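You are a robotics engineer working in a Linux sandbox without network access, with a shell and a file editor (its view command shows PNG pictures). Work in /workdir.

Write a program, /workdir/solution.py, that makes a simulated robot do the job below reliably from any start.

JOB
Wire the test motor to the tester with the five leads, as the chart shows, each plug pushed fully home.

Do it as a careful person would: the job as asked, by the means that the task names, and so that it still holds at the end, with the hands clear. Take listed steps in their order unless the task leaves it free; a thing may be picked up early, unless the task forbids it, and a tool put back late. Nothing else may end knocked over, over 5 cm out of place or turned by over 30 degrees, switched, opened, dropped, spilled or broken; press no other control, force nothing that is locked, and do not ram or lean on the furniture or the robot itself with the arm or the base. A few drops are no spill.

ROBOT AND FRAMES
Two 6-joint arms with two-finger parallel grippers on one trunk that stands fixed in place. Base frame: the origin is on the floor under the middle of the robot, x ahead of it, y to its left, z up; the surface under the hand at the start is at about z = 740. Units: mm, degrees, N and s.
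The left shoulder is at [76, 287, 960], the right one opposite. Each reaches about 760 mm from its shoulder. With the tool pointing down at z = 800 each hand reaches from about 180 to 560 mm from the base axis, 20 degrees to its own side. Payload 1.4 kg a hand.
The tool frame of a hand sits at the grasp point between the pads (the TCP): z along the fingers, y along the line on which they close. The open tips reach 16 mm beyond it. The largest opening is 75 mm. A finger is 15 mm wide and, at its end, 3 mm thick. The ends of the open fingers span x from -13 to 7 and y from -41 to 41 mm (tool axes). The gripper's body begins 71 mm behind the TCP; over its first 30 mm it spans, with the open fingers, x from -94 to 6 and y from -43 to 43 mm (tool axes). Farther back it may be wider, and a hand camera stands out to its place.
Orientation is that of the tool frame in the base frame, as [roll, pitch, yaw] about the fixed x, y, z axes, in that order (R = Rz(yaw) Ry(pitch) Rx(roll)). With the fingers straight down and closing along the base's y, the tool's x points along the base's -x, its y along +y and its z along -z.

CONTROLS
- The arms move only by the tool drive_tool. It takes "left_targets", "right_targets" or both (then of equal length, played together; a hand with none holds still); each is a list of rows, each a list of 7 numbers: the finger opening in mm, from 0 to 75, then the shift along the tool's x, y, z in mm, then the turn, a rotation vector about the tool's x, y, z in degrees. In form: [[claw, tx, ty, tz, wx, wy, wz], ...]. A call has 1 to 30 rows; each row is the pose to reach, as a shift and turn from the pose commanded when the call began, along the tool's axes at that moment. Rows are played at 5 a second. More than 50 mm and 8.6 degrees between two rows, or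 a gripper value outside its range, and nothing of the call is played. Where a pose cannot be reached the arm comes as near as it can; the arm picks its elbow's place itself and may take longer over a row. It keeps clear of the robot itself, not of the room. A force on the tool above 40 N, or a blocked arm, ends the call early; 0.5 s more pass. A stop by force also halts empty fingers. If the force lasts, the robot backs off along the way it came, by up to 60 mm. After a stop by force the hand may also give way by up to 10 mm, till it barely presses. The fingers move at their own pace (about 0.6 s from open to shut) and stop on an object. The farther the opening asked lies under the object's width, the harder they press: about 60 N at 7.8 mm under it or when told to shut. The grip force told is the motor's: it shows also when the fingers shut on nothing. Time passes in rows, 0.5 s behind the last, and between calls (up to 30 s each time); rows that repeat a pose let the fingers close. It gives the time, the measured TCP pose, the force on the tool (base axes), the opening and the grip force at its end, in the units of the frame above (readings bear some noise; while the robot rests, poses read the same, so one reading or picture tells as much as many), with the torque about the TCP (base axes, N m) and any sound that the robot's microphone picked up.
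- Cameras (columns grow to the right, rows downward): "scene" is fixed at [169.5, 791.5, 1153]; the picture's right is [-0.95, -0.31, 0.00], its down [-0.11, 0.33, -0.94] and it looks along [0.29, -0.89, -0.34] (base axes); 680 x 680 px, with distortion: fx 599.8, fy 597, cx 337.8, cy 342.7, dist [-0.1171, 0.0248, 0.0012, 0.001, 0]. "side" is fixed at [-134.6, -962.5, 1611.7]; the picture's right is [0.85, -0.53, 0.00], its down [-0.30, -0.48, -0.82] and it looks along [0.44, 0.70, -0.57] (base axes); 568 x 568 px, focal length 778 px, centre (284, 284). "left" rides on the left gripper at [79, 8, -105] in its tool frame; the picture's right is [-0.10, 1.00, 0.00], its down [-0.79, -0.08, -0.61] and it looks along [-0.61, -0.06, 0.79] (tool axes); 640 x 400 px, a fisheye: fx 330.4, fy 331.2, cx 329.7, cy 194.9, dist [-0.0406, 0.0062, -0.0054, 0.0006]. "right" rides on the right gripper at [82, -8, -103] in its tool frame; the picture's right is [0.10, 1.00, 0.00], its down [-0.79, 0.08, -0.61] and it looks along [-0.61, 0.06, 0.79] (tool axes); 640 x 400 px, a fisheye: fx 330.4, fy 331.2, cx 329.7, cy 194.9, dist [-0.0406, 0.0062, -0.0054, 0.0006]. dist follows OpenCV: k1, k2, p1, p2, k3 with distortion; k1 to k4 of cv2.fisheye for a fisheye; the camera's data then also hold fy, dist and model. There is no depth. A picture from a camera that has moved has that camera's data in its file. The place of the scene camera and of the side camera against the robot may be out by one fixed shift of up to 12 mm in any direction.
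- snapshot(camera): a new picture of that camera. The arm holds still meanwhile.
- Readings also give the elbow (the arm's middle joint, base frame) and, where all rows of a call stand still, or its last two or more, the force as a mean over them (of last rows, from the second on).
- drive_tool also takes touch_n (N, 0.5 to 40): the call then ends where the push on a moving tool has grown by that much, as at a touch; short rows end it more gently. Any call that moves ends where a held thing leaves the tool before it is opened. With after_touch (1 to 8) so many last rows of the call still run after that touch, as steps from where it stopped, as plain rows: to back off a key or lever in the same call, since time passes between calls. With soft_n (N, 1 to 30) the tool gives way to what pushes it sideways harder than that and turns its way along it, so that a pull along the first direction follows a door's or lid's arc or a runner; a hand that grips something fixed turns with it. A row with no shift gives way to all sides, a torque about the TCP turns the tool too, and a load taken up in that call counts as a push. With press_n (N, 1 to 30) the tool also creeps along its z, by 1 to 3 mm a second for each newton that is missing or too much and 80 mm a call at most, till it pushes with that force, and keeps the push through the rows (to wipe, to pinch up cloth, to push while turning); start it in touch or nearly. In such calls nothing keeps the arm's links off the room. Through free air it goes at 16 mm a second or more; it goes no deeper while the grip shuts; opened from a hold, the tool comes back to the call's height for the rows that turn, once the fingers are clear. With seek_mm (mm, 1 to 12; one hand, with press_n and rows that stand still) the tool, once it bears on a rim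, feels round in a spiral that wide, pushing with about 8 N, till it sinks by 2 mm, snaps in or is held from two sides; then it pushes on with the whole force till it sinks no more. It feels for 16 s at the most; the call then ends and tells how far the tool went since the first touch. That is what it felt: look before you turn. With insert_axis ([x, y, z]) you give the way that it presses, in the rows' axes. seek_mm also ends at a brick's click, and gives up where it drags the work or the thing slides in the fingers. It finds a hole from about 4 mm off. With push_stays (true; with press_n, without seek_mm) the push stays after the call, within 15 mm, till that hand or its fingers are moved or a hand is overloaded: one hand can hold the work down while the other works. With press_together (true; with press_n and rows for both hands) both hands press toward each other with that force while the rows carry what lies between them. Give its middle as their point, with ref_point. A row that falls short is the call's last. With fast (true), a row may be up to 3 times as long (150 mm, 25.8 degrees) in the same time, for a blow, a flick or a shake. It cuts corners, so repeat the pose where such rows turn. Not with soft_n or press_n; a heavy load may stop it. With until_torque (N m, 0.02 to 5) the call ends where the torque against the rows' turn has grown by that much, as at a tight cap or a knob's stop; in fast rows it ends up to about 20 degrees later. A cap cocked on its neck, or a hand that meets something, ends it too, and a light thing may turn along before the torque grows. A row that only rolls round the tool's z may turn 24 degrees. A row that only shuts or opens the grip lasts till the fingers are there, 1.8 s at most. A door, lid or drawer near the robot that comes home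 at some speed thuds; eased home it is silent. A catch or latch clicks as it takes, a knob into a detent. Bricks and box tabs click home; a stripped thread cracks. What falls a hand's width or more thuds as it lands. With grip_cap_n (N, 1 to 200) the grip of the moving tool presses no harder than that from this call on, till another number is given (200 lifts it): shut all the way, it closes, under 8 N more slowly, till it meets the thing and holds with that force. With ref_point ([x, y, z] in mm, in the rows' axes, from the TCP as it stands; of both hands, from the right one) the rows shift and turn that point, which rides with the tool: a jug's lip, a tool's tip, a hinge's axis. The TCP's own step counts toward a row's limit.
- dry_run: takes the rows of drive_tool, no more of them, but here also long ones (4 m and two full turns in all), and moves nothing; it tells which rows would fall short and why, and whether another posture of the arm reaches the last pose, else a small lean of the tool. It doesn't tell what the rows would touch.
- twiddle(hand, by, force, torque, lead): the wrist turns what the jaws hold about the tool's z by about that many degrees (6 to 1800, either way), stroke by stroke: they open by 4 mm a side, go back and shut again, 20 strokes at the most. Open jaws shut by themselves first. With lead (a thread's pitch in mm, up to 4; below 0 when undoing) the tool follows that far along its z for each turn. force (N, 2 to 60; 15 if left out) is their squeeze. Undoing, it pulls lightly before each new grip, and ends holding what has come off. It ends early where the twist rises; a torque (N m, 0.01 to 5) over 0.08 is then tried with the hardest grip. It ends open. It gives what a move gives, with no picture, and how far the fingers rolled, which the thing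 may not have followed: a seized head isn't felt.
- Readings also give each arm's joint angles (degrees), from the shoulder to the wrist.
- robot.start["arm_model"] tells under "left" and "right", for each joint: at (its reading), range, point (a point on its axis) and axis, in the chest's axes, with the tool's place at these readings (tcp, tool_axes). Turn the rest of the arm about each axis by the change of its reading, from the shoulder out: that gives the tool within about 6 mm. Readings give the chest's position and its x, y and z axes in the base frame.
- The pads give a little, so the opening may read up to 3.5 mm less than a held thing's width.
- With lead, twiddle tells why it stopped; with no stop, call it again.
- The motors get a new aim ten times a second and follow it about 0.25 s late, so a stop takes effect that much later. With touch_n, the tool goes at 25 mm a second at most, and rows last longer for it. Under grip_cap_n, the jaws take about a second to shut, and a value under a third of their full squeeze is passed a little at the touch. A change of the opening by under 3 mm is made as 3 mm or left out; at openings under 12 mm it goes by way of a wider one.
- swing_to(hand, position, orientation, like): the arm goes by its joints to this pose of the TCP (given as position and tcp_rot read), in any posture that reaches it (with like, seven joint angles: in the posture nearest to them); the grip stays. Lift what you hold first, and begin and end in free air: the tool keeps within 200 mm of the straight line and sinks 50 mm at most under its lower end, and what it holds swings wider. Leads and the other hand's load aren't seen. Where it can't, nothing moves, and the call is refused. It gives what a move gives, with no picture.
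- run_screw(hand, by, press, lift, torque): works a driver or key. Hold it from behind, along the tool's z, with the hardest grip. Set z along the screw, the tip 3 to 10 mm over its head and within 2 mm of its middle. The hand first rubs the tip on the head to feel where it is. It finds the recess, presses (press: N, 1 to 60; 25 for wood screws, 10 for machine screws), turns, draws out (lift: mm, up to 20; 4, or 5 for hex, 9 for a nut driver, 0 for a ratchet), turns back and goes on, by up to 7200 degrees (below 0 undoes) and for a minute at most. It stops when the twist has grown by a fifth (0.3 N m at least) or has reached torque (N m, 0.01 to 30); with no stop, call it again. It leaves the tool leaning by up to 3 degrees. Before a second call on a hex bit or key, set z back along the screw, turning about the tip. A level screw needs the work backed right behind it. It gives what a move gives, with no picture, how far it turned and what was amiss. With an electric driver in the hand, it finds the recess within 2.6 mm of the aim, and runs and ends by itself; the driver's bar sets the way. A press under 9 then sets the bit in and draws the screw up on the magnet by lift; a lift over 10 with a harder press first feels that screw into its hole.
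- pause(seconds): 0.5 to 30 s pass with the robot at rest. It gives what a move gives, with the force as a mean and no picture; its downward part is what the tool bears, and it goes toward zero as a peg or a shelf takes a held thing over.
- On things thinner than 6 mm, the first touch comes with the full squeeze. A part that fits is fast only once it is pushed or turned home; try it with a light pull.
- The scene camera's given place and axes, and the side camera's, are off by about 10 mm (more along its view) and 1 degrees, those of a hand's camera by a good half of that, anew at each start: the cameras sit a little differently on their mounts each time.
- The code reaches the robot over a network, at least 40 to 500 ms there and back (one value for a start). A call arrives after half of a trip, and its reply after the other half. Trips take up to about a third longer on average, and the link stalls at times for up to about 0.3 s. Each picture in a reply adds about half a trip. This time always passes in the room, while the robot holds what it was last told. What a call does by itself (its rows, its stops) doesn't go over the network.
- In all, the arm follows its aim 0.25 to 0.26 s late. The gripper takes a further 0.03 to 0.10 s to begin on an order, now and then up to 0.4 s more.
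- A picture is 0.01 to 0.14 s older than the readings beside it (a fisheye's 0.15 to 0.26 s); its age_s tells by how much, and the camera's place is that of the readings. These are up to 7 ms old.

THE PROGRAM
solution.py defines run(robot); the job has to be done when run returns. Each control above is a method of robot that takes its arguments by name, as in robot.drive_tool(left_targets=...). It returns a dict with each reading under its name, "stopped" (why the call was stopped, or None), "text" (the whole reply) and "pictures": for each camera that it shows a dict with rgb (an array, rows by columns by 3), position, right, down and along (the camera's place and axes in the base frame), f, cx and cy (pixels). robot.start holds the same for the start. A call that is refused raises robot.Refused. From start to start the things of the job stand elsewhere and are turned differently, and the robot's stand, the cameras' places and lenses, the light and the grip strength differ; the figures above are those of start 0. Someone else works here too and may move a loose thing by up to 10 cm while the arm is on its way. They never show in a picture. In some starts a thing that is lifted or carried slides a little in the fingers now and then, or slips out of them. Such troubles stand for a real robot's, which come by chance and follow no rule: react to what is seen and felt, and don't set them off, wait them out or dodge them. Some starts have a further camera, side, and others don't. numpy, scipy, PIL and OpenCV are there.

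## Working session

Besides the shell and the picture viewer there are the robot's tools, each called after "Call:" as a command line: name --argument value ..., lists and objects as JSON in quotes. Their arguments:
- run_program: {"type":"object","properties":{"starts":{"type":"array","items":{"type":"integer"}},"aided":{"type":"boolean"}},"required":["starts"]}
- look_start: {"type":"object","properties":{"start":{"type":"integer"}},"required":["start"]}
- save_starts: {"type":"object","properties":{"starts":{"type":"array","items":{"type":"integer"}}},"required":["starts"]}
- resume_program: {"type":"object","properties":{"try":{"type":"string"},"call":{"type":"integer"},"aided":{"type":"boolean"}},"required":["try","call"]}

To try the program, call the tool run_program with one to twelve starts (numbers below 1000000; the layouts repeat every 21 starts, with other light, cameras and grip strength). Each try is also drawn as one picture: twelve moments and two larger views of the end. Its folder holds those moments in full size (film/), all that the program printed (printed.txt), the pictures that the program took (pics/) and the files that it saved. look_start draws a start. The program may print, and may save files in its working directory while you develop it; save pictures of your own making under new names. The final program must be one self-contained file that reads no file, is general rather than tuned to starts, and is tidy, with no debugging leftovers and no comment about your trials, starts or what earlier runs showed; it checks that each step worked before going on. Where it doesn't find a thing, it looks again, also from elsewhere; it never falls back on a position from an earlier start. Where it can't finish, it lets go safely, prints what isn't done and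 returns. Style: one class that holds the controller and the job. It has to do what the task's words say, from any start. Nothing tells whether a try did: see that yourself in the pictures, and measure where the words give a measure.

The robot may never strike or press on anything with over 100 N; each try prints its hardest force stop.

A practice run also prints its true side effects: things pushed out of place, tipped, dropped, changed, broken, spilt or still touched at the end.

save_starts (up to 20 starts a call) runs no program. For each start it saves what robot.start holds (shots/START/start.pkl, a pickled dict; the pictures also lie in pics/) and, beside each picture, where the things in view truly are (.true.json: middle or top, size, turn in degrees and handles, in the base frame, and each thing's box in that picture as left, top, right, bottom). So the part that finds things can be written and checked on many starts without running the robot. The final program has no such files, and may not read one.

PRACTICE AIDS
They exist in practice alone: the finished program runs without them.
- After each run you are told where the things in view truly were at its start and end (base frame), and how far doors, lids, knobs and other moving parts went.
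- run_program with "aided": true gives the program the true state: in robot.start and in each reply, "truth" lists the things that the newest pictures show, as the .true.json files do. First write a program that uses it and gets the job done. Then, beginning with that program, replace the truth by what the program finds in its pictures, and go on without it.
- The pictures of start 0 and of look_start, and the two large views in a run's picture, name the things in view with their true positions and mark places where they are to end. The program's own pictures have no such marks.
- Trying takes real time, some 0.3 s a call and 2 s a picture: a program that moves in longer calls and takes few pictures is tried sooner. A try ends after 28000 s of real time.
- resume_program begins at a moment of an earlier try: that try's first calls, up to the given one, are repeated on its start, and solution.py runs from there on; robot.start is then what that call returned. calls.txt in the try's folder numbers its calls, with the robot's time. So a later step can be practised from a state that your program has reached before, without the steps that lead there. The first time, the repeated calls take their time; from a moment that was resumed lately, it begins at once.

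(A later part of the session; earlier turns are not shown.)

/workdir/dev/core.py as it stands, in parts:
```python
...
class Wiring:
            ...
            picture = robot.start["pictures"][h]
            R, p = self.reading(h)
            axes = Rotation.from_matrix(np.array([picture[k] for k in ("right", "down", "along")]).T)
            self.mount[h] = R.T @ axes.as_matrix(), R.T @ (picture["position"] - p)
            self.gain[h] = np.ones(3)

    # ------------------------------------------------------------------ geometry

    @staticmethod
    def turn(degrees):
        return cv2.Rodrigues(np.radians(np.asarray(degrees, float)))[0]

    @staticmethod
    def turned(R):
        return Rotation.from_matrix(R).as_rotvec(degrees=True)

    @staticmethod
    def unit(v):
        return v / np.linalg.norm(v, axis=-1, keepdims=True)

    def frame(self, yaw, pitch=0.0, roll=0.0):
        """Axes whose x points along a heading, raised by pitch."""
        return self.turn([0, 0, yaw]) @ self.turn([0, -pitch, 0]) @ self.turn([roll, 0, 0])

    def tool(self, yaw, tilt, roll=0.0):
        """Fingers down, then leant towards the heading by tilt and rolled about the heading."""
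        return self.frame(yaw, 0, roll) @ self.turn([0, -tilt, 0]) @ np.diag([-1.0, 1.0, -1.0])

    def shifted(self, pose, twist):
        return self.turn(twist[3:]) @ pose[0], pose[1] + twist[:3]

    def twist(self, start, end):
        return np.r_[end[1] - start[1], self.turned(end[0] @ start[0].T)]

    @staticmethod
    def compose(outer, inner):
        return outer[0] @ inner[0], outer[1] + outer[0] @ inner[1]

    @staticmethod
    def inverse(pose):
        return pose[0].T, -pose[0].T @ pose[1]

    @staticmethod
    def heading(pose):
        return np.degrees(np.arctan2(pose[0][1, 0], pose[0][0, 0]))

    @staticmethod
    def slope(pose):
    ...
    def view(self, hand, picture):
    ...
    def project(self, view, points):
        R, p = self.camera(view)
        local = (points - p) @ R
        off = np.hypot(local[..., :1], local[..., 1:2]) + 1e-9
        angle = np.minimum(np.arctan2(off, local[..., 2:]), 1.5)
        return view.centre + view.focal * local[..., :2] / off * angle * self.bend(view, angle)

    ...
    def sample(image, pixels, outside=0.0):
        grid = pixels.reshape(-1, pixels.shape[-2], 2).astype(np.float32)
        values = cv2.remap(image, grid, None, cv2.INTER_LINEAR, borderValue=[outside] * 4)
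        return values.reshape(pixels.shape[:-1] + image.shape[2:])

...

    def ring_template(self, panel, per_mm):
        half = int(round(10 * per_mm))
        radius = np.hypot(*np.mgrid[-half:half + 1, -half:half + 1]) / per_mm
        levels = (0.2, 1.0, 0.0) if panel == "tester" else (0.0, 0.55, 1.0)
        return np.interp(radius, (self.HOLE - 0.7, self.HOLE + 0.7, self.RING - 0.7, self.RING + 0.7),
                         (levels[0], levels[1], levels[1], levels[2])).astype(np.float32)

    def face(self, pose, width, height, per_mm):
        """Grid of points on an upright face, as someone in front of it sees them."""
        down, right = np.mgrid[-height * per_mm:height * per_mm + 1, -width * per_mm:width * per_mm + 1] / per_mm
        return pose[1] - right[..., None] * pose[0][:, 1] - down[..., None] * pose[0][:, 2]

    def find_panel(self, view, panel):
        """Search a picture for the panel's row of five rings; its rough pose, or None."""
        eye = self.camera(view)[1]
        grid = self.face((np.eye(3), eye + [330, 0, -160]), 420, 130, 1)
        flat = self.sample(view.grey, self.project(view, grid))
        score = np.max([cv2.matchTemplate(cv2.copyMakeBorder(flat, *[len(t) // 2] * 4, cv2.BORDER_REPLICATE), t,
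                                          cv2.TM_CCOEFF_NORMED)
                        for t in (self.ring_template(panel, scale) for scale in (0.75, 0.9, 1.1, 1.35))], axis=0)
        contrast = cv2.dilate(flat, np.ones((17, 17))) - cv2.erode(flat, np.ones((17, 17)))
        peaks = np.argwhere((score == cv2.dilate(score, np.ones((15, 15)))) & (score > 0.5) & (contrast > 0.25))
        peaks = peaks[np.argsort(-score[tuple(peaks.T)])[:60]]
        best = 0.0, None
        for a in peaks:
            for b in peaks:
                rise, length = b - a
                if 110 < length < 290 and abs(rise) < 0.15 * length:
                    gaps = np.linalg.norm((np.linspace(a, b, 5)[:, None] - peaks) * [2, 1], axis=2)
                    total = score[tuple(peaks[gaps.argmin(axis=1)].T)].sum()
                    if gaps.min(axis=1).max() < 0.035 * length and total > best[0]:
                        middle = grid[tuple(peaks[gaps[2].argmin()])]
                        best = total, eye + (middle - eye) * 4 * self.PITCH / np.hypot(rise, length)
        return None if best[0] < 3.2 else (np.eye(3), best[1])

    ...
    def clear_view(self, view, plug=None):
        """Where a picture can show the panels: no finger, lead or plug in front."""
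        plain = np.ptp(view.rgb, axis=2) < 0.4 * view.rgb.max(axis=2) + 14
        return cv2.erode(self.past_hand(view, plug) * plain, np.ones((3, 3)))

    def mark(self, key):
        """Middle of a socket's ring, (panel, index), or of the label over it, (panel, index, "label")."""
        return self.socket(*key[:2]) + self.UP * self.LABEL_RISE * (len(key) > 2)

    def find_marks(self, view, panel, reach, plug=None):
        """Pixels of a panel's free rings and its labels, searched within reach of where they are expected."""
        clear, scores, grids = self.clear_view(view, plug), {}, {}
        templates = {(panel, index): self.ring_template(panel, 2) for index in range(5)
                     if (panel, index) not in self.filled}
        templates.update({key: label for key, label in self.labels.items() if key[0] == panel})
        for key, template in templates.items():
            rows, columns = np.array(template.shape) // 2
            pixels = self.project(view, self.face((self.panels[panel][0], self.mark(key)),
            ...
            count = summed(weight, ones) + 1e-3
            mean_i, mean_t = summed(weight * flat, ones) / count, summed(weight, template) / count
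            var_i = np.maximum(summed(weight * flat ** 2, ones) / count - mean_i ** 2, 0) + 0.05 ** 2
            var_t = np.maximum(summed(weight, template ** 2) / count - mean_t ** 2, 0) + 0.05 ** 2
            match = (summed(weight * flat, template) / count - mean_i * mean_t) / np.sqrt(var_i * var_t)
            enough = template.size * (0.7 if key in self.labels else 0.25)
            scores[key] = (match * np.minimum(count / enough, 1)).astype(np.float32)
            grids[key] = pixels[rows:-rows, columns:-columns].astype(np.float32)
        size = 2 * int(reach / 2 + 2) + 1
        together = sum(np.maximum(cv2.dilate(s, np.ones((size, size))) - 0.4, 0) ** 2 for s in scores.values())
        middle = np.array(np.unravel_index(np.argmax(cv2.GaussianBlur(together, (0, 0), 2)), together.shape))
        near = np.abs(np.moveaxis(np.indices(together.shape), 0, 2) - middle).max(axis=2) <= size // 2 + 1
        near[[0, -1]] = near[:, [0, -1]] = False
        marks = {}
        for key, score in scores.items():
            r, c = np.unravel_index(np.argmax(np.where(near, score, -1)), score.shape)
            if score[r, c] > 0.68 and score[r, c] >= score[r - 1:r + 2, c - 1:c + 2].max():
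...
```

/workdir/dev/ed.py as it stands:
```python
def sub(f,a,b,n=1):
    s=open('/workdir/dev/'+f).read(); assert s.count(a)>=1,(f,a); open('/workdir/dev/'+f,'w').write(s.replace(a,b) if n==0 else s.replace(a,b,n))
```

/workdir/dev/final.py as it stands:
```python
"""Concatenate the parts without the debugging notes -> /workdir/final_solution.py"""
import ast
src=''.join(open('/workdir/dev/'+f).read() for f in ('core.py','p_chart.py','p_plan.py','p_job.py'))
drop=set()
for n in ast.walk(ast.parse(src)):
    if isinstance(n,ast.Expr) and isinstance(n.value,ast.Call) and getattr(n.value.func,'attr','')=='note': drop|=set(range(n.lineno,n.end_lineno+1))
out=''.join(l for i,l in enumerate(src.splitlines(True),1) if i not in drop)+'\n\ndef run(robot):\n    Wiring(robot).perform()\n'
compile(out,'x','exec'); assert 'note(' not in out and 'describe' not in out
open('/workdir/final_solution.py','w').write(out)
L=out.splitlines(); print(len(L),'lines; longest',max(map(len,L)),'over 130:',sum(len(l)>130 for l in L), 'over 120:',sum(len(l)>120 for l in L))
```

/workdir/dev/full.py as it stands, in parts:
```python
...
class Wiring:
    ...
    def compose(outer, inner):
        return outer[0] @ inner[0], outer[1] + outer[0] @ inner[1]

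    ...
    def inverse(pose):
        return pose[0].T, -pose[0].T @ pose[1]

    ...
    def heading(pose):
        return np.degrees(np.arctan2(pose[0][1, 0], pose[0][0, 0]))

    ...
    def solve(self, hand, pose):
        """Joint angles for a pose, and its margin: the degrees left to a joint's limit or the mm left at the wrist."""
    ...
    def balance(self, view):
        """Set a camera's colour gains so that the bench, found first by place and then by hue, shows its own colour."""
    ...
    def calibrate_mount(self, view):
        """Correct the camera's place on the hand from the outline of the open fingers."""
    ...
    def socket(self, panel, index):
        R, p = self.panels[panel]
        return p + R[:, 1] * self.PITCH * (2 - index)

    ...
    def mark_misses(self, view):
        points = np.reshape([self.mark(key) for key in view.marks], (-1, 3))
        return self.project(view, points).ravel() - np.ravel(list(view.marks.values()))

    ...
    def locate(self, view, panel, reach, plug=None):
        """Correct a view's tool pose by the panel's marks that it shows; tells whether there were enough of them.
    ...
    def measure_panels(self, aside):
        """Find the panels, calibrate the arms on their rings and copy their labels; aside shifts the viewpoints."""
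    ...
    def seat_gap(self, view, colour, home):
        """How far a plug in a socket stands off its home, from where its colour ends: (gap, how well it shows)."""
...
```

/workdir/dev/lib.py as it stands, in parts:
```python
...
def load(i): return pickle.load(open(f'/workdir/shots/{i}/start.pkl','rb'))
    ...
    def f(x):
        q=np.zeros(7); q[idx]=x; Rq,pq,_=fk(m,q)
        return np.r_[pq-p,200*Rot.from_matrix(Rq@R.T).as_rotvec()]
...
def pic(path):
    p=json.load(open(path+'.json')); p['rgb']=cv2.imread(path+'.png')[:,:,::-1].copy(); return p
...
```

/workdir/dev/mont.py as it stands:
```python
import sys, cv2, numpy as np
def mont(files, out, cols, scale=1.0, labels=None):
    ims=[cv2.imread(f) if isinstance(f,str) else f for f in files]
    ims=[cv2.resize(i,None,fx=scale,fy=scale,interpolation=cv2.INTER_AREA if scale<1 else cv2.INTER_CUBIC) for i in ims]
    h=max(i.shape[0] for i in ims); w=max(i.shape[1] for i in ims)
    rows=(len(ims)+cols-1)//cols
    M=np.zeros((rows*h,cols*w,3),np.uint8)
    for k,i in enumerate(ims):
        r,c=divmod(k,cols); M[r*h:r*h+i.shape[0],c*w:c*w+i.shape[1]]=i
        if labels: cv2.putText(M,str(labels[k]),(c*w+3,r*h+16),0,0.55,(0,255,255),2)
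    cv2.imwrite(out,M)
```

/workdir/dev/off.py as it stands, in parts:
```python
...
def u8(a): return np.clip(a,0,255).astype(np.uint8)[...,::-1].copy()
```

View /workdir/view/a.png

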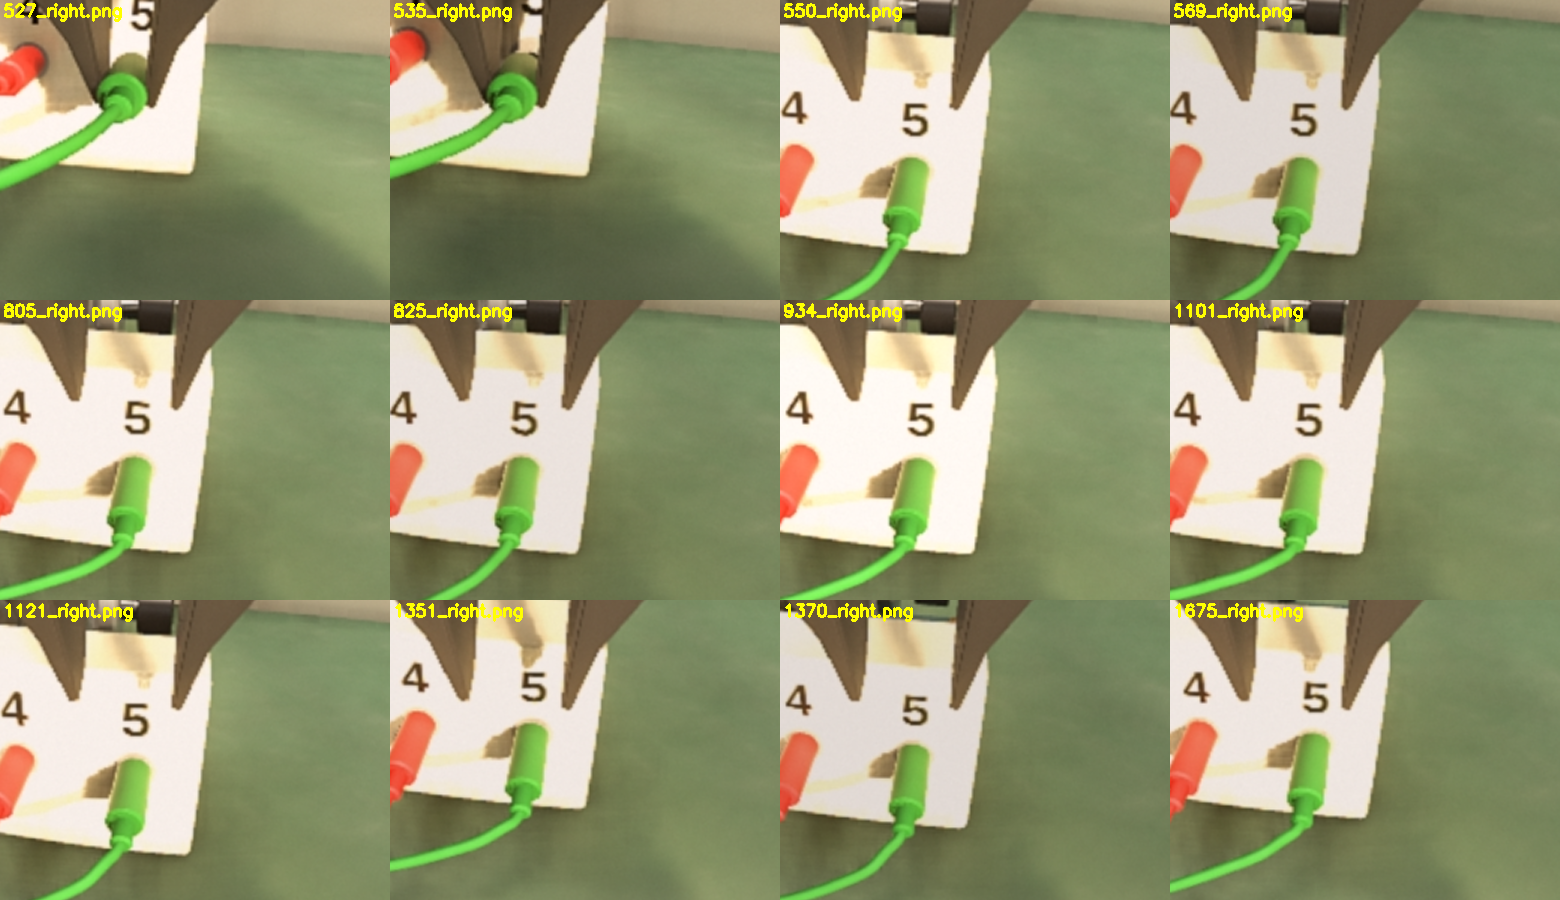

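```bash
cd /workdir/dev; python3 - <<'E'
from off import *
for run,names,pts in (('044_start233',['005_right','010_right','015_right','020_right','025_right'],[(440,325),(335,290),(330,275),(315,255),(340,335)]),('044_start240',['550_right','569_right','1370_right','1675_right'],[(300,235)]*4)):
    for n,(x,y) in zip(names,pts):
        im=cv2.imread('/workdir/runs/%s/pics/%s.png'%(run,n))[::-1,::-1]
        print(run,n,im[y-3:y+4,x-3:x+4].reshape(-1,3).mean(0), np.percentile(im.mean(2),99))
E
cat build.sh; cat mkres.sh; cat brief.sh; sed -n 344,392p core.py; sed -n 258,400p p_job.py
```

```text
044_start233 005_right [250.24 248.41 249.12] 251.66666666666666
044_start233 010_right [247.41 246.94 246.92] 250.0
044_start233 015_right [249.24 249.16 248.59] 250.33333333333334
044_start233 020_right [234.02 233.04 233.2 ] 234.33333333333334
044_start233 025_right [240.04 239.47 238.9 ] 242.33333333333334
044_start240 550_right [228.98 236.8  246.47] 241.33333333333334
044_start240 569_right [207.71 215.08 223.92] 219.33333333333334
044_start240 1370_right [120.24 149.14 166.86] 220.0
044_start240 1675_right [220.06 229.43 238.82] 233.0
#!/bin/bash
cd /workdir/dev
cat core.py p_chart.py p_plan.py p_job.py dbg.py > full.py
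cat full.py ${1:-exp.py} > ../solution.py
python3 -c "import full"
grep -ho '^    def [a-z_]*' core.py p_chart.py p_plan.py p_job.py | sort | uniq -d | sed 's/^/DUPLICATE /'
python3 - <<'P'
import re,full
s=open('full.py').read(); W=full.Wiring
attrs=set(re.findall(r'self\.(\w+)',s)); init=set(re.findall(r'self\.(\w+)',s[s.index('def __init__'):s.index('# ------')]))
print('UNKNOWN',[a for a in attrs if not hasattr(W,a) and a not in init],'CLASH',[a for a in init if hasattr(W,a) and a not in('reading','HANDS','STAND_EDGE')])
P
#!/bin/bash
# mkres.sh RUN N [steps] : resume experiment that goes on wiring from MARK N
cat > /workdir/dev/e_res.py <<P
def run(robot):
    robot=Spy(robot); w,extra=robot.restore('$1',$2); left=[${3:-99}]; scan=w.scan
    def limited(*a,**k):
        left[0]-=1
        if left[0]<0: raise Unfinished
        return scan(*a,**k)
    w.scan=limited
    try: print('undone',w.wire(extra['hand']))
    except Unfinished: pass
    finally:
        for h in w.HANDS: w.leave(h)
        print(len(w.filled),'filled',{k[0][0]+str(k[1]):v for k,v in w.failures.items() if v},'rounds',w.rounds); robot.save()
P
/workdir/dev/build.sh e_res.py
#!/bin/bash
# brief.sh RUN [from to [pattern]]
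f=$(ls -d /workdir/runs/$1* | tail -1)/notes.txt
awk -v a=${2:-0} -v b=${3:-99999} '{n=substr($1,2)+0} n>=a&&n<=b' $f | grep -E "${4:-PLAN|RAKE|STOP|seat|travel|REFUS|survey}" | grep -v "${X:-the arm was blocked}" | sed 's/ (right hand)//; s/ (left hand)//; s/the force on the tool passed its limit/force/; s/\.0\b//g' | cut -c1-${W:-130}
    def fit_plug(self, view, colour, plug, sigma, reaches=(3, 2, 2)):
        """Refine a plug's pose (x towards the pin, origin amid the body); sigma is for xyz, pitch and yaw.

        Returns the pose and the share of its edges that were found."""
        image = np.dstack([np.log(view.rgb + 15), 2 * self.tint(view, colour)])

        def posed(x):
            return plug[0] @ self.frame(x[4], x[3]), plug[1] + plug[0] @ x[:3]

        def outline(x):
            R, p = posed(x)
            points, beyond, along = self.silhouette(R.T @ (self.camera(view)[1] - p))
            return lambda y: points @ posed(y)[0].T + posed(y)[1], beyond @ R.T + p, along @ R.T, image, 0.07

        x, found = self.fit(view, outline, np.array(sigma, float), reaches)
        return posed(x), found.mean()

    def search_plug(self, view, colour, plug, along, across, up, pitches=(0,), yaws=(0,)):
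        """Of the poses around a plug's, the one whose edges show best with its colour inside: (score, pose)."""
        image = np.dstack([np.log(view.rgb + 15), self.tint(view, colour)])
        places = plug[1] + np.array(list(itertools.product(along, across, up))) @ plug[0].T
        options = []
        for pitch, yaw in itertools.product(pitches, yaws):
            R = plug[0] @ self.frame(yaw, pitch)
            points, beyond, step = self.silhouette(R.T @ (self.camera(view)[1] - plug[1]))
            middle, outer, further = (self.project(view, v @ R.T + plug[1]) for v in (points, beyond, points + step))
            normals = self.unit(further - middle)[:, ::-1] * [1, -1]
            normals *= 1.5 * np.sign(np.sum((outer - middle) * normals, axis=1, keepdims=True))
            pixels = self.project(view, places[:, None] + points @ R.T)
            inside, outside = (self.sample(image, pixels + side * normals, np.nan) for side in (-1, 1))
            fall = np.nan_to_num(inside - outside)
            contrast = np.minimum(np.linalg.norm(fall[..., :3], axis=2), 0.4)
            score = (contrast + 2 * np.clip(fall[..., 3], -0.2, 0.2)).mean(axis=1)
            options.append((score.max(), (R, places[score.argmax()])))
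        return max(options, key=lambda option: option[0])

    def cable_lead(self, view, colour, plug):
        """How much more of a lead's colour shows behind a plug than before it, in square millimetres."""
        R, p = plug
        eye = self.camera(view)[1]
        right = self.unit(np.cross(p - eye, R[:, 0]))
        down = self.unit(np.cross(p - eye, right))
        disc = np.array([a * right + b * down for a in range(-9, 10) for b in range(-9, 10) if np.hypot(a, b) < 9.5])
        mask = self.mask(view.rgb, colour)
        body = self.project(view, self.silhouette(R.T @ (eye - p))[0] * [1.08, 1.15, 1.15] @ R.T + p)
        cv2.fillConvexPoly(mask, cv2.convexHull(body.round().astype(np.int32)), 0)
        behind, before = (self.sample(mask, self.project(view, p + s * R[:, 0] + disc)).sum() for s in (-31, 31))
        return behind - before

        if grasp.roll:
            self.grip(hand, grasp.gap - 8)
            self.ease(hand, self.raised(self.pose(hand), -0.2 * abs(grasp.roll)))
        self.grip(hand, 2 * self.HALF - 6 if grasp.endwise else self.SHUT)

    def straightened(self, held):
        """A plug's pose in the tool frame once the pads have centred it."""
        axis = self.unit(held[0][:, 0] * [1, 0, 1])
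        return np.c_[axis, [0, 1, 0], np.cross(axis, [0, 1, 0])], held[1] * [1, 0, 1]

    def follow_plug(self, view, task, refine=False):
        """Measure the held plug anew if it has slid; tells whether it still sits well enough for its socket."""
        colour, plug = task.colour, self.compose(view.tool, task.held)
        if refine:
            plug = self.search_plug(view, colour, plug, range(-7, 8), (-0.7, 0, 0.7), [0])[1]
            plug = self.fit_plug(view, colour, plug, (2.5, 0.7, 0.6, 0.6, 1.5))[0]
        stayed = self.search_plug(view, colour, plug, [0], (-0.4, 0, 0.4), (-0.4, 0, 0.4))[0]
        slid, other = self.search_plug(view, colour, plug, (-6, 0, 6), (-0.7, 0, 0.7), np.arange(-9, 9.1, 0.6),
                                       range(-2, 21, 2))
        if slid > stayed + (0.07 if self.failures[task.key] % 3 < 2 else 0.12):
            plug = self.fit_plug(view, colour, other, (3, 0.7, 1.5, 2, 1.5))[0]
        task.held = self.compose(self.inverse(view.tool), plug)
        self.note("held %.2f %.2f" % (stayed, slid), self.describe_held(task.held), only=refine or slid > stayed + 0.04)
        R, p = self.compose(self.inverse(self.ready()), task.held)
        room = self.clearance([self.at_socket(task.key, task.held, (self.PIN, 0, 0))], 12)[0]
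        return self.holding(task.hand) and slid > 0.33 and abs(self.turned(R)[1]) < 5.5 and p[2] > -4.3 and room > -1

    def snagged(self, view, colour):
        """The other leads that run through the slot between the fingers, in front of the held plug."""
        (R, p), half, snagged = view.tool, view.gap / 2, []
        slot, tips = (self.showing(view, [np.array(list(itertools.product(*box))) @ R.T + p]) > 0
                      for box in (((2, 6), (-half, half), (-10, 5)), ((6, 8), (-half - 6, half + 6), (8, 18))))
        for other in set(self.COLOURS) - {colour}:
            mask = cv2.morphologyEx(np.uint8(self.mask(2 * view.rgb, other)), cv2.MORPH_OPEN, np.ones((3, 3)))
            count, blobs = cv2.connectedComponents(mask)
            if np.any(np.minimum(*(np.bincount(blobs[zone], minlength=count)[1:] for zone in (slot, tips))) > 6):
                snagged.append(other)
        return snagged

    def holding(self, hand, endwise=False):
        width = 2 * (self.HALF if endwise else self.RADIUS)
        return width - 4 < self.state[hand + "_finger_gap"] < width + 12 * endwise

    def lay_down(self, hand, held, spot, grasp):
        pose = self.grasp_pose(spot, grasp)
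        self.travel(hand, self.hover(pose, grasp.gap), held)
        self.ease(hand, self.raised(pose, 6), 6)
        self.touch_down(hand, pose)
        self.opening[hand] = max(grasp.gap, 26)
        self.ease(hand, self.raised(self.pose(hand), 3))
        self.ease(hand, self.hover(pose, grasp.gap))

    def trace(self, colour, plug):
        """Follow a lead over the bench from its loose plug or, if that is hidden, from the other end.

        Returns its points, the lengths of cable from each to the loose and to the other end, and the loose end."""
        points = self.clutter[colour][self.distance(self.clutter[colour], self.panel_boxes()) > 0]
        sources = [plug[1]] if plug else [self.anchor(key) for key in self.seated(colour)] + list(points[:1])
        steps = cdist(*[np.vstack([*sources[:1], points])[:, :2]] * 2)
        bridged = np.where(np.arange(len(steps)) > 0, 30, 45 if plug else 150)
        lengths = dijkstra(steps * (steps < bridged[:, None]), indices=0)[1:]
        points, lengths = points[lengths < self.LEAD], lengths[lengths < self.LEAD]
        if plug or not len(points):
            return points, lengths, self.LEAD - lengths, plug and plug[1]
        return points, lengths.max() - lengths, lengths, points[np.argmax(lengths)]

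    def anchor(self, key):
        """Where the cable leaves a socket's plug."""
        return self.socket(*key) - [45, 0, 0]

    def cable_holds(self, colour, points, loose):
        """Poses for pinching a traced lead, each with its point's index: uncluttered and near the loose end first."""
        holds, lying = [], points[:, 2] < self.TABLE + 6
        for index in np.flatnonzero(lying & (loose > 55))[::4]:
            near = points[lying & (np.linalg.norm(points - points[index], axis=1) < 24), :2]
            spread, axes = np.linalg.eigh(np.cov(near.T)) if len(near) > 8 else ((1, 0), None)
            if spread[1] > 2.5 * spread[0]:
                yaw = np.degrees(np.arctan2(axes[1, 1], axes[0, 1]))
                for R in (self.tool(yaw, 15), self.tool(yaw + 180, 15)):
                    pose = R, np.r_[near.mean(axis=0), self.TABLE] - R @ [-4.5, 0, 16]
                    crowding = self.crowding(colour, pose, 24)
                    if crowding < 8 * self.rounds and self.clearance([pose], 24)[0] > 8:
                        holds.append((crowding + 3 * self.bad_luck(pose) + 0.1 * loose[index], pose, index))
        return [hold[1:] for hold in sorted(holds, key=lambda hold: hold[0])]

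    def tug_plan(self, colour, plug):
        """The hand, and the poses between which it can drag a loose plug into the open without straining the lead."""
        points, loose, tied, end = self.trace(colour, plug)
        others = np.vstack([points[:, :2] for name, points in self.clutter.items() if name != colour])
        places = np.array(list(itertools.product(
            self.front() - np.arange(80, 210, 25), np.arange(-90, 91, 20) * 3 + self.middle())))
        for (pose, index), hand in itertools.product(self.cable_holds(colour, points, loose), self.HANDS):
            if self.margin(hand, pose, self.hover(pose, 24)) > 6:
                towards = self.unit(end[:2] - places)
                pull, rest = np.linalg.norm(end[:2] - places, axis=1) - loose[index], places + towards * loose[index]
                cost = (0.15 * np.abs(pull - 110) + np.maximum(0, 30 - cdist(rest, others).min(axis=1, initial=30))
                        + 40 * np.maximum(0, -towards[:, 0]) + 0.6 * np.maximum(0, rest[:, 0] - self.front() + 90))
                for key in self.seated(colour):
                    cost[np.linalg.norm(places - self.anchor(key)[:2], axis=1) > tied[index]] = np.inf
                for choice in np.argsort(cost)[:20]:
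                    goal = pose[0], np.r_[places[choice], pose[1][2] + 12]
                    useful = pull[choice] > 50 and cost[choice] < 40 + 10 * self.rounds
                    if useful and self.clearance([goal], 24)[0] > 8 and self.margin(hand, goal) > 4:
                        return hand, pose, goal
        return None

    def tug(self, colour, plug=None):
        """Draw a plug that cannot be seen or taken into the open by its cable, held lightly so that it can slide.

        Returns the hand that was used, or None."""
        plan = self.tug_plan(colour, plug) if len(self.clutter[colour]) else None
        self.note("TUG", colour, plug and plug[1], plan and (plan[0], plan[1][1], self.heading(plan[1]), plan[2][1]))
        if not plan:
            return None
        hand, pose, goal = plan
        self.missed.append(pose)
        if not self.hover_over(hand, pose, 24):
            return hand
        offsets = (self.lead_points(self.look(hand), colour) - pose[1]) @ pose[0]
        aside = offsets[(np.abs(offsets[:, 0]) < 12) & (np.abs(offsets[:, 1]) < 22), 1]
        pose = pose[0], pose[1] + (np.median(aside) if len(aside) else 0) * pose[0][:, 1]
        if len(aside) > 40 and self.approach(hand, self.raised(pose, 12)):
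            self.touch_down(hand, (pose[0], np.r_[self.pose(hand)[1][:2], pose[1][2]]))
            self.opening[hand] = 0
            self.drive(hand, [self.aim[hand]] * 8, grip_cap_n=5)
            self.note("pinch", self.state[hand + "_finger_gap"], self.state[hand + "_grip_force"], np.median(aside), len(aside))
            if self.state[hand + "_finger_gap"] < 5:
                self.ease(hand, self.raised(self.pose(hand), 12))
                self.ease(hand, goal, 12)
            self.note("pinch", self.state[hand + "_finger_gap"], self.state[hand + "_grip_force"])
            self.opening[hand] = 24
            self.drive(hand, [self.aim[hand]] * 3, grip_cap_n=200)
        self.ease(hand, self.raised(self.pose(hand), self.HOVER))
        self.sightings[colour] = []
        return hand

    # ------------------------------------------------------------------ plugging in

    def new_task(self, hand, colour, key, held):
        """A plug on its way into a socket; bias is the hand's error as seen, lead what its commands have to add."""
        known = [place for place in self.biases if place[0] == hand]
        nearest = min(known, key=lambda place: np.linalg.norm(self.socket(*place[1]) - self.socket(*key)), default=None)
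        bias = self.biases.get(nearest, np.zeros(6))
```

```bash
cd /workdir/dev; cp core.py core_044.bak; cp p_job.py p_job_044.bak; python3 - <<'E'
from ed import sub
sub('core.py','''    def ring_template(self, panel, per_mm):
        half = int(round(10 * per_mm))
        radius = np.hypot(*np.mgrid[-half:half + 1, -half:half + 1]) / per_mm
        levels = (0.2, 1.0, 0.0) if panel == "tester" else (0.0, 0.55, 1.0)
        return np.interp(radius, (self.HOLE - 0.7, self.HOLE + 0.7, self.RING - 0.7, self.RING + 0.7),
                         (levels[0], levels[1], levels[1], levels[2])).astype(np.float32)
''','''    def ring_template(self, panel, per_mm, glare=False):
        """The shades of a socket; on the motor's pale panel, glare leaves nothing of it but the hole."""
        half = int(round(10 * per_mm))
        radius = np.hypot(*np.mgrid[-half:half + 1, -half:half + 1]) / per_mm
        hole, ring, ground = (0.2, 1.0, 0.0) if panel == "tester" else (0.0, 1.0 if glare else 0.55, 1.0)
        return np.interp(radius, (self.HOLE - 0.7, self.HOLE + 0.7, self.RING - 0.7, self.RING + 0.7),
                         (hole, ring, ring, ground)).astype(np.float32)
''')
sub('core.py','''        score = np.max([cv2.matchTemplate(cv2.copyMakeBorder(flat, *[len(t) // 2] * 4, cv2.BORDER_REPLICATE), t,
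                                          cv2.TM_CCOEFF_NORMED)
                        for t in (self.ring_template(panel, scale) for scale in (0.75, 0.9, 1.1, 1.35))], axis=0)
''','''        rings = [self.ring_template(panel, scale, glare) for scale in (0.75, 0.9, 1.1, 1.35) for glare in (False, True)]
        score = np.max([cv2.matchTemplate(cv2.copyMakeBorder(flat, *[len(ring) // 2] * 4, cv2.BORDER_REPLICATE), ring,
                                          cv2.TM_CCOEFF_NORMED) for ring in rings], axis=0)
''')
s=open('core.py').read()
a=s.index('    def find_marks('); b=s.index('        size = 2 * int(reach / 2 + 2) + 1')
s=s[:a]+'''    @staticmethod
    def correlation(image, weight, template, enough):
        """How well a template matches the visible part of an image at each place; less where too little shows."""

        def summed(values, kernel):
            return cv2.matchTemplate(values, kernel, cv2.TM_CCORR).astype(float)

        image, ones = image - image.mean(), np.ones_like(template)
        count = summed(weight, ones) + 1e-3
        mean_i, mean_t = summed(weight * image, ones) / count, summed(weight, template) / count
        var_i = np.maximum(summed(weight * image ** 2, ones) / count - mean_i ** 2, 0) + 0.05 ** 2
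        var_t = np.maximum(summed(weight, template ** 2) / count - mean_t ** 2, 0) + 0.05 ** 2
        match = (summed(weight * image, template) / count - mean_i * mean_t) / np.sqrt(var_i * var_t)
        return (match * np.minimum(count / (enough * template.size), 1)).astype(np.float32)

    def find_marks(self, view, panel, reach, plug=None):
        """Pixels of a panel's free rings and its labels, searched within reach of where they are expected."""
        clear, white, scores, grids = self.clear_view(view, plug), np.percentile(view.grey, 99.7), {}, {}
        templates = {(panel, index): self.ring_template(panel, 2) for index in range(5)
                     if (panel, index) not in self.filled}
        templates.update({key: label for key, label in self.labels.items() if key[0] == panel})
        for key, template in templates.items():
            rows, columns = np.array(template.shape) // 2
            pixels = self.project(view, self.face((self.panels[panel][0], self.mark(key)),
                                                  reach + columns // 2, reach + rows // 2, 2))
            flat, weight = self.sample(view.grey, pixels), self.sample(clear, pixels)
            scores[key] = self.correlation(flat, weight, template, 0.7 if key in self.labels else 0.25)
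            if key not in self.labels and np.mean(flat > white - 0.06) > 0.2:
                burnt = self.ring_template(panel, 2, glare=True)
                scores[key] = np.maximum(scores[key], self.correlation(flat, weight, burnt, 0.25))
            grids[key] = pixels[rows:-rows, columns:-columns].astype(np.float32)
'''+s[b:]
open('core.py','w').write(s)
E
cat exp.py; ./build.sh; sed -n 400,490p p_job.py
```

```text
def run(robot):
    robot=Spy(robot); w=Wiring(robot); robot.w=w
    try: w.perform()
    finally:
        print(len(w.filled),'filled',{k[0][0]+str(k[1]):v for k,v in w.failures.items() if v},'rounds',w.rounds); robot.save()
UNKNOWN [] CLASH []
        bias = self.biases.get(nearest, np.zeros(6))
        return SimpleNamespace(hand=hand, colour=colour, key=key, held=held, bias=bias, lead=np.zeros(6))

    def tool_pose(self, task):
        return self.shifted(self.pose(task.hand), task.bias)

    def tip(self, task):
        """The held plug's tip from its socket's mouth, in the panel's axes."""
        R, p = self.compose(self.tool_pose(task), task.held)
        return (p + (self.HALF + self.PIN) * R[:, 0] - self.socket(*task.key)) @ self.panels[task.key[0]][0]

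    def sight_panel(self, task, reach):
        """Take a picture and let the panel's marks correct where the hand is thought to be."""
        view = self.look(task.hand)
        view.tool = self.tool_pose(task)
        if any(self.locate(view, task.key[0], wider, task.held) for wider in (reach, 20)):
            self.locate(view, task.key[0], 5, task.held)
            task.bias = self.biases[task.hand, task.key] = self.twist(self.pose(task.hand), view.tool)
        return view

    def sight_plug(self, task, reach):
        """Measure hand and plug before the socket; tells whether the plug still sits well enough in the fingers."""
        view = self.sight_panel(task, reach)
        self.note("sight", len(view.marks), task.key in view.marks, "tip", self.tip(task), "bias", task.bias,
                  self.describe(task.colour, self.compose(view.tool, task.held)))
        return self.follow_plug(view, task)

    def aim_turns(self, task, offset):
        pose = self.at_socket(task.key, task.held, offset)
        return self.turns_to(task.hand, self.shifted(pose, task.lead - task.bias))

    def run_up(self, task, offset):
        """Come up to the socket with each joint turning one way only, so that friction acts alike every time."""
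        turns = self.aim_turns(task, offset)
        run = turns - self.aim_turns(task, offset - [15, 0, 0])
        drag, run = np.sign(run) * self.FRICTION, np.sign(run) * np.maximum(np.abs(run), 1)
        back = self.moved(task.hand, turns - run - drag)
        forth = [self.moved(task.hand, turns - run * share + drag) for share in (0.8, 0.6, 0.4, 0.2, 0, 0, 0)]
        self.drive(task.hand, self.line(self.aim[task.hand], back, 12) + [back] * 2 + forth)

    def press(self, task, side, stages, step, hold=1):
        """Push the plug through stages of (depth, force), commanding as much more as the force bends the joints."""
        hand, rows = task.hand, [self.aim[task.hand]]
        drag = np.sign(self.aim_turns(task, [-3, *side]) - self.aim_turns(task, [-18, *side])) * self.FRICTION
        for depth, force in stages:
            turns, push = self.aim_turns(task, [depth, *side]), force * self.panels[task.key[0]][0][:, 0]
            (R, _), jacobian = self.chain(hand, self.joints(hand) + turns)
            lever = R @ (task.held[1] + (self.HALF + self.PIN) * task.held[0][:, 0])
            torques = np.degrees(jacobian[:3]).T @ push + jacobian[3:].T @ np.cross(lever, push)
            rows += self.line(rows[-1], self.moved(hand, turns + drag + torques / self.STIFFNESS), step)
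        self.drive(hand, rows[1:] + rows[-1:] * hold)
        self.note("press", stages[-1], "tip", self.tip(task), "SNAP" * self.snapped)
        return self.tip(task)

    def relax(self, hand):
        """Take the load off the arm, leaving the hand where it is."""
        if np.linalg.norm(self.aim[hand][1] - self.reading(hand)[1]) > 1:
            self.glide(hand, self.reading(hand), 30)

    def line_up(self, task, offset):
        """Bring the pin's tip to an offset from the socket by sight; tells whether the plug is still held well."""
        depth = 0
        for gain, leeway in zip((0.7, 0.6, 0.5, 0.4, 0.4, 0.4, 0.4), (1, 1, 1, 1.2, 1.4, 1.7, np.inf)):
            self.run_up(task, offset)
            if not self.sight_plug(task, 8):
                return False
            before, depth = depth, self.tip(task)[0]
            if np.linalg.norm((self.tip(task) - offset) / [4, 0.8, 1.1]) < leeway:
                return True
            if max(before, depth) < offset[0] - 2.3 and depth < before + 1:
                self.correct_hold(task, depth)
                task.lead, depth = np.zeros(6), 0
            else:
                task.lead += gain * self.twist(self.tool_pose(task), self.at_socket(task.key, task.held, offset))

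    def correct_hold(self, task, depth):
        """The pin has met the panel while it was seen at another depth: move the plug along the line of sight."""
        ray = task.held[1] - self.mount[task.hand][1]
        task.held = task.held[0], task.held[1] - ray * (depth - 0.5) / (ray @ task.held[0][:, 0])
        self.note("held felt", self.describe_held(task.held))

    def find_hole(self, task):
        """Line the pin up by sight and feel for the hole; tells whether the pin went in."""
        probes = list(self.PROBES)
        for _ in range(len(probes) + 1):
            offset = np.array([-3, *probes[0]]) + [0, 0, 0.7]
            if not self.line_up(task, offset):
                return False
            touch = self.press(task, offset[1:], ((3, 1), (6, 3.5)), 5.5)[0]
            depth = self.press(task, offset[1:], ((8, 5), (12, 8)), 8, 2)[0] if 1 < touch < 12 else touch
            if depth > 7 and depth - touch > 4.5 or self.snapped:
```

Call:
run_program --starts '[233,240]' --aided true

```text
start 233: the program ran to its end; ended at 1524 s after 722 calls; force stops 0; side effects: none; picture: runs/045_start233/film.png
truly, at the start (base frame, mm): brown lead middle [378.0, -31.0, 742.0]; brown plug middle [352.0, 242.0, 746.0], turned -19.0 degrees; brown plug middle [403.0, -304.0, 746.0], turned -32.0 degrees; blue lead middle [192.0, -171.0, 742.0]; blue plug middle [179.0, 103.0, 746.0], turned -9.0 degrees; blue plug middle [205.0, -445.0, 746.0], turned -148.0 degrees; green lead middle [364.0, -182.0, 742.0]; green plug middle [353.0, 92.0, 746.0], turned -6.0 degrees; green plug middle [375.0, -456.0, 746.0], turned -160.0 degrees; red lead middle [250.0, -74.0, 743.0]; red plug middle [258.0, 199.0, 746.0], turned -178.0 degrees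; red plug middle [201.0, -338.0, 750.0], turned -37.0 degrees; yellow lead middle [264.0, -164.0, 743.0]; yellow plug middle [288.0, 107.0, 746.0], turned -7.0 degrees; yellow plug middle [246.0, -435.0, 746.0], turned -19.0 degrees
truly, at the end (base frame, mm): brown lead middle [318.0, -80.0, 760.0]; brown plug middle [419.0, 75.0, 785.0], turned -90.0 degrees; brown plug middle [419.0, -242.0, 785.0], turned -90.0 degrees; blue lead middle [289.0, -108.0, 757.0]; blue plug middle [419.0, 30.0, 785.0], turned 94.0 degrees; blue plug middle [418.0, -197.0, 785.0], turned 90.0 degrees; green lead middle [322.0, -186.0, 756.0]; green plug middle [419.0, -15.0, 785.0], turned 91.0 degrees; green plug middle [419.0, -377.0, 785.0], turned 90.0 degrees; red lead middle [310.0, -163.0, 759.0]; red plug middle [419.0, -60.0, 785.0], turned -90.0 degrees; red plug middle [419.0, -332.0, 785.0], turned -90.0 degrees; yellow lead middle [278.0, -188.0, 761.0]; yellow plug middle [419.0, -105.0, 785.0], turned -97.0 degrees; yellow plug middle [419.0, -287.0, 785.0], turned 90.0 degrees; yellow t-shirt middle [425.0, -786.0, 775.0], its own corners (two of the hem, then the upper outer ends) [[430.0, -706.0, 742.0], [448.0, -782.0, 741.0], [327.0, -803.0, 741.0], [498.0, -726.0, 743.0]], the middle of its top edge [372.0, -878.0, 742.0], 17% lying open
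10 filled {'t2': 1, 't4': 1, 'm0': 1} rounds 2

start 240: the program ran to its end; ended at 1300 s after 656 calls; force stops 0; side effects: none; picture: runs/045_start240/film.png
truly, at the start (base frame, mm): brown lead middle [434.0, 69.0, 742.0]; brown plug middle [459.0, 341.0, 746.0], turned -6.0 degrees; brown plug middle [415.0, -204.0, 747.0], turned -178.0 degrees; blue lead middle [288.0, 40.0, 742.0]; blue plug middle [292.0, 314.0, 746.0], turned -15.0 degrees; blue plug middle [284.0, -234.0, 746.0], turned -164.0 degrees; green lead middle [479.0, -33.0, 742.0]; green plug middle [469.0, 240.0, 746.0], turned -3.0 degrees; green plug middle [486.0, -306.0, 746.0], turned -11.0 degrees; red lead middle [397.0, -130.0, 742.0]; red plug middle [336.0, 137.0, 746.0], turned -129.0 degrees; red plug middle [458.0, -397.0, 746.0], turned -151.0 degrees; yellow lead middle [460.0, 90.0, 747.0]; yellow plug middle [406.0, 359.0, 746.0], turned -171.0 degrees; yellow plug middle [485.0, -183.0, 746.0], turned 8.0 degrees; yellow t-shirt middle [525.0, -636.0, 775.0], its own corners (two of the hem, then the upper outer ends) [[530.0, -556.0, 742.0], [548.0, -632.0, 741.0], [427.0, -653.0, 741.0], [598.0, -576.0, 743.0]], the middle of its top edge [472.0, -728.0, 742.0], 17% lying open
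truly, at the end (base frame, mm): brown lead middle [399.0, 65.0, 759.0]; brown plug middle [519.0, 225.0, 785.0], turned 89.0 degrees; brown plug middle [519.0, -92.0, 785.0], turned -90.0 degrees; blue lead middle [386.0, 41.0, 760.0]; blue plug middle [519.0, 180.0, 785.0], turned -98.0 degrees; blue plug middle [519.0, -47.0, 785.0], turned -85.0 degrees; green lead middle [412.0, -37.0, 760.0]; green plug middle [519.0, 135.0, 785.0], turned -98.0 degrees; green plug middle [519.0, -227.0, 785.0], turned 88.0 degrees; red lead middle [388.0, -46.0, 759.0]; red plug middle [519.0, 90.0, 785.0], turned -92.0 degrees; red plug middle [519.0, -182.0, 785.0], turned 103.0 degrees; yellow lead middle [408.0, 11.0, 762.0]; yellow plug middle [519.0, 45.0, 785.0], turned 90.0 degrees; yellow plug middle [519.0, -137.0, 785.0], turned 90.0 degrees; yellow t-shirt middle [525.0, -636.0, 775.0], its own corners (two of the hem, then the upper outer ends) [[530.0, -556.0, 742.0], [548.0, -632.0, 741.0], [427.0, -653.0, 741.0], [598.0, -576.0, 743.0]], the middle of its top edge [472.0, -728.0, 742.0], 17% lying open
10 filled {'t2': 1, 'm3': 2} rounds 2
```

```bash
cd /workdir/dev; for r in 045_start240 045_start233; do echo $r; W=120 ./brief.sh $r 0 9999 'survey|chart|seat \(motor'; done
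```

```text
045_start240
#20 survey [8 10 8 9 8 10 4 10 8 8] [0.7 0.7 0.5 0.4 0.4 2.7 0.5 1.3 0.6 0.3] (([527.8 132.9]) (-0.9)) (([ 524.3 -139.5]
#24 chart ([0 1 2 3 4] [0 1 2 3 4]) [0 0]
#28 chart ([0 3 4 2 1] [1 3 2 4 0]) [0.16 0.77]
#32 chart ([0 3 4 2 1] [1 3 2 4 0]) [0.16 0.77]
#36 chart ([0 3 4 2 1] [1 3 2 4 0]) [0.28 1.51]
#72 seat (motor 2) yellow 20 8 0.75 -0.2 (511 -139 785 y-1 p0) T(519 -137 785 t90)
#214 seat (motor 1) brown 41 8 0.54 7 (505 -94 785 y-1 p0) T(512 -92 784 t91)
#223 seat (motor 1) brown 41 8 0.57 -0.2 (512 -94 785 y-1 p0) T(519 -92 785 t90)
#297 seat (motor 0) blue 30 7 0.69 1.2 (511 -49 785 y-1 p0) T(519 -47 785 t90)
#306 seat (motor 0) blue 30 7 0.68 0.9 (511 -49 785 y-1 p0) T(519 -47 785 t90)
#478 seat (motor 4) green 20 6 0.71 -0.3 (510 -229 785 y-1 p0) T(519 -227 785 t90)
#622 seat (motor 3) red 20 5 0.76 -0.2 (511 -184 785 y-1 p0) T(519 -182 785 t90)
#626 seat (motor 4) green 20 5 0.74 0.1 (510 -229 785 y-1 p0) T(519 -227 785 t90)
#629 seat (motor 3) red 20 5 0.79 -0.3 (511 -184 785 y-1 p0) T(519 -182 785 t90)
#632 seat (motor 2) yellow 20 5 0.76 0.4 (511 -139 785 y-1 p0) T(519 -137 785 t90)
#635 seat (motor 1) brown 20 5 0.72 0.4 (511 -94 785 y-1 p0) T(519 -92 785 t90)
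#638 seat (motor 0) blue 20 5 0.76 0.5 (512 -49 785 y-1 p0) T(519 -47 785 t90)
045_start233
#20 survey [5 10 9 10 8 9 5 9 9 7] [0.1 0.1 0.2 0.2 0.4 0.2 1.3 0.2 0.3 0.2] (([437.6 -10.8]) (0.6)) (([ 439.7 -282.9]) 
#24 chart ([0 3 4 2 1] [1 3 2 4 0]) [0.26 0.73]
#265 seat (motor 1) brown 20 9 0.67 -0.2 (427 -238 785 y1 p0) T(419 -242 785 t90)
#437 seat (motor 3) red 20 7 0.77 -0.1 (427 -328 785 y1 p0) T(419 -332 785 t90)
#490 seat (motor 4) green 20 6 0.73 0 (428 -373 785 y1 p0) T(419 -377 785 t90)
#610 seat (motor 0) blue 20 6 0.73 -0.1 (426 -193 785 y1 p0) T(418 -197 785 t90)
#638 seat (motor 2) yellow 20 5 0.60 3.9 (423 -283 785 y1 p0) T(415 -287 785 t90)
#642 seat (motor 2) yellow 30 5 0.55 3.5 (423 -283 785 y1 p0) T(415 -287 785 t90)
#645 seat (motor 2) yellow 41 5 0.49 4.8 (422 -283 785 y1 p0) T(415 -287 785 t90)
#648 seat (motor 2) yellow 12 5 0.59 4.5 (422 -283 785 y1 p0) T(415 -287 785 t90)
#657 seat (motor 2) yellow 20 5 0.63 -0.3 (427 -283 785 y1 p0) T(419 -287 785 t90)
#691 seat (motor 4) green 20 5 0.74 0 (428 -373 785 y1 p0) T(419 -377 785 t90)
#694 seat (motor 3) red 20 5 0.76 0.2 (427 -328 785 y1 p0) T(419 -332 785 t90)
#697 seat (motor 2) yellow 20 5 0.62 -0.5 (427 -283 785 y1 p0) T(419 -287 785 t90)
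#700 seat (motor 1) brown 20 5 0.69 0.2 (426 -238 785 y1 p0) T(419 -242 785 t90)
#703 seat (motor 0) blue 20 5 0.71 0 (426 -193 785 y1 p0) T(418 -197 785 t90)
```

```bash
cd /workdir/dev; cat > t73.py <<'E'
# replay the survey of a final-build run from its pictures, then the seat checks of one socket
from off import *
import os,json,types
from scipy.spatial.transform import Rotation
def build(src,run,dbgrun):
    m=types.ModuleType('sol'); exec(compile(open(src).read(),'sol','exec'),m.__dict__); W=m.Wiring
    start=pickle.load(open('/workdir/runs/%s/start.pkl'%dbgrun,'rb'))
    W.note=lambda *a,**k:None
    w=W(SimpleNamespace(start=start)); nominal=dict(w.mount)
    fs=sorted([f[:-4] for f in glob.glob('/workdir/runs/%s/pics/*.png'%run) if int(os.path.basename(f).split('_')[0])>0],key=lambda f:int(os.path.basename(f).split('_')[0]))
    def show(f,gap):
        h=f.split('_')[-1]; p=pic(f); R=np.array([p[k] for k in('right','down','along')]).T
        R=Rotation.from_matrix(R).as_matrix()
        pose=w.compose((R,np.array(p['position'])),w.inverse(nominal[h])); q=w.solve(h,pose)[0]
        s=dict(w.state); j=np.zeros(7); j[w.JOINTS]=q; s[h+'_joint angles']=j; s[h+'_position']=pose[1]; s[h+'_tcp_rot']=Rotation.from_matrix(pose[0]).as_euler('xyz',degrees=True); s[h+'_finger_gap']=gap; w.state=s
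        return w.view(h,p)
    q=list(fs); w.visit=lambda h,pose,gap: show(q.pop(0),gap)
    for h in w.HANDS:
        v=w.view(h,start['pictures'][h]); w.balance(v); w.calibrate_mount(v)
    w.measure_panels(0)
    return w,show,fs
if __name__=='__main__':
  for src in ('/workdir/sol_044.py','/workdir/dev/full.py'):
    w,show,fs=build(src,'044_start240','045_start240')
    print(src,[(p[1],round(w.heading(p),1)) for p in w.panels.values()],len(w.labels))
    w.filled={('motor',i):'x' for i in range(5)}
    for n in (550,553,556,569,802,805,808,811,1351,1675,1678,1681,1684):
        v=show([f for f in fs if os.path.basename(f).startswith('%d_'%n)][0],26)
        ok=any(w.locate(v,'motor',r) for r in (10,20)) and w.locate(v,'motor',5)
        R=w.panels['motor'][0]; g,s=w.seat_gap(v,'green',(R,w.socket('motor',4)-15*R[:,0]))
        print(n,len(v.marks),'%.1f %.2f'%(g,s),'miss %.1f'%np.abs(w.mark_misses(v)).max(initial=0),end=' | ')
    print()
    mont([cv2.resize(u8(np.dstack([w.labels[k]*255]*3)),None,fx=4,fy=4) for k in sorted(w.labels) if k[0]=='motor'],'/workdir/view/lab_%s.png'%src[-7:-3],5,1)
E
python3 t73.py
```

```text
/workdir/sol_044.py [(array([529.35, 135.34, 785.  ]), np.float64(-0.6)), (array([ 527.5 , -137.93,  785.  ]), np.float64(-0.1))] 10
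550 5 0.8 0.45 miss 0.2 | 553 5 1.2 0.47 miss 0.2 | 556 5 0.9 0.44 miss 0.2 | 569 5 14.0 0.40 miss 0.2 | 802 5 14.0 0.44 miss 0.2 | 805 5 14.0 0.43 miss 0.2 | 808 5 14.0 0.39 miss 0.2 | 811 5 14.0 0.47 miss 0.2 | 1351 5 14.0 0.46 miss 0.3 | 1675 5 14.0 0.44 miss 0.3 | 1678 5 14.0 0.43 miss 0.2 | 1681 5 1.6 0.36 miss 0.2 | 1684 5 14.0 0.46 miss 0.2 | 
/workdir/dev/full.py [(array([528. , 132.8, 785. ]), np.float64(-0.8)), (array([ 524.6, -139.7,  785. ]), np.float64(-0.6))] 10
550 5 -0.5 0.73 miss 0.1 | 553 5 -0.6 0.70 miss 0.2 | 556 5 0.0 0.71 miss 0.1 | 569 5 -0.5 0.74 miss 0.1 | 802 5 0.3 0.70 miss 0.1 | 805 5 0.4 0.73 miss 0.1 | 808 5 0.2 0.68 miss 0.1 | 811 5 0.5 0.70 miss 0.1 | 1351 5 0.8 0.71 miss 0.1 | 1675 5 0.3 0.70 miss 0.1 | 1678 5 0.2 0.72 miss 0.1 | 1681 5 0.1 0.68 miss 0.1 | 1684 5 0.3 0.71 miss 0.1 | 
```

```bash
cd /workdir/dev; ./build.sh; python3 final.py && cp ../final_solution.py ../solution.py; cd ..; cp solution.py sol_046.py
```

```text
UNKNOWN [] CLASH []
1754 lines; longest 120 over 130: 0 over 120: 0
```

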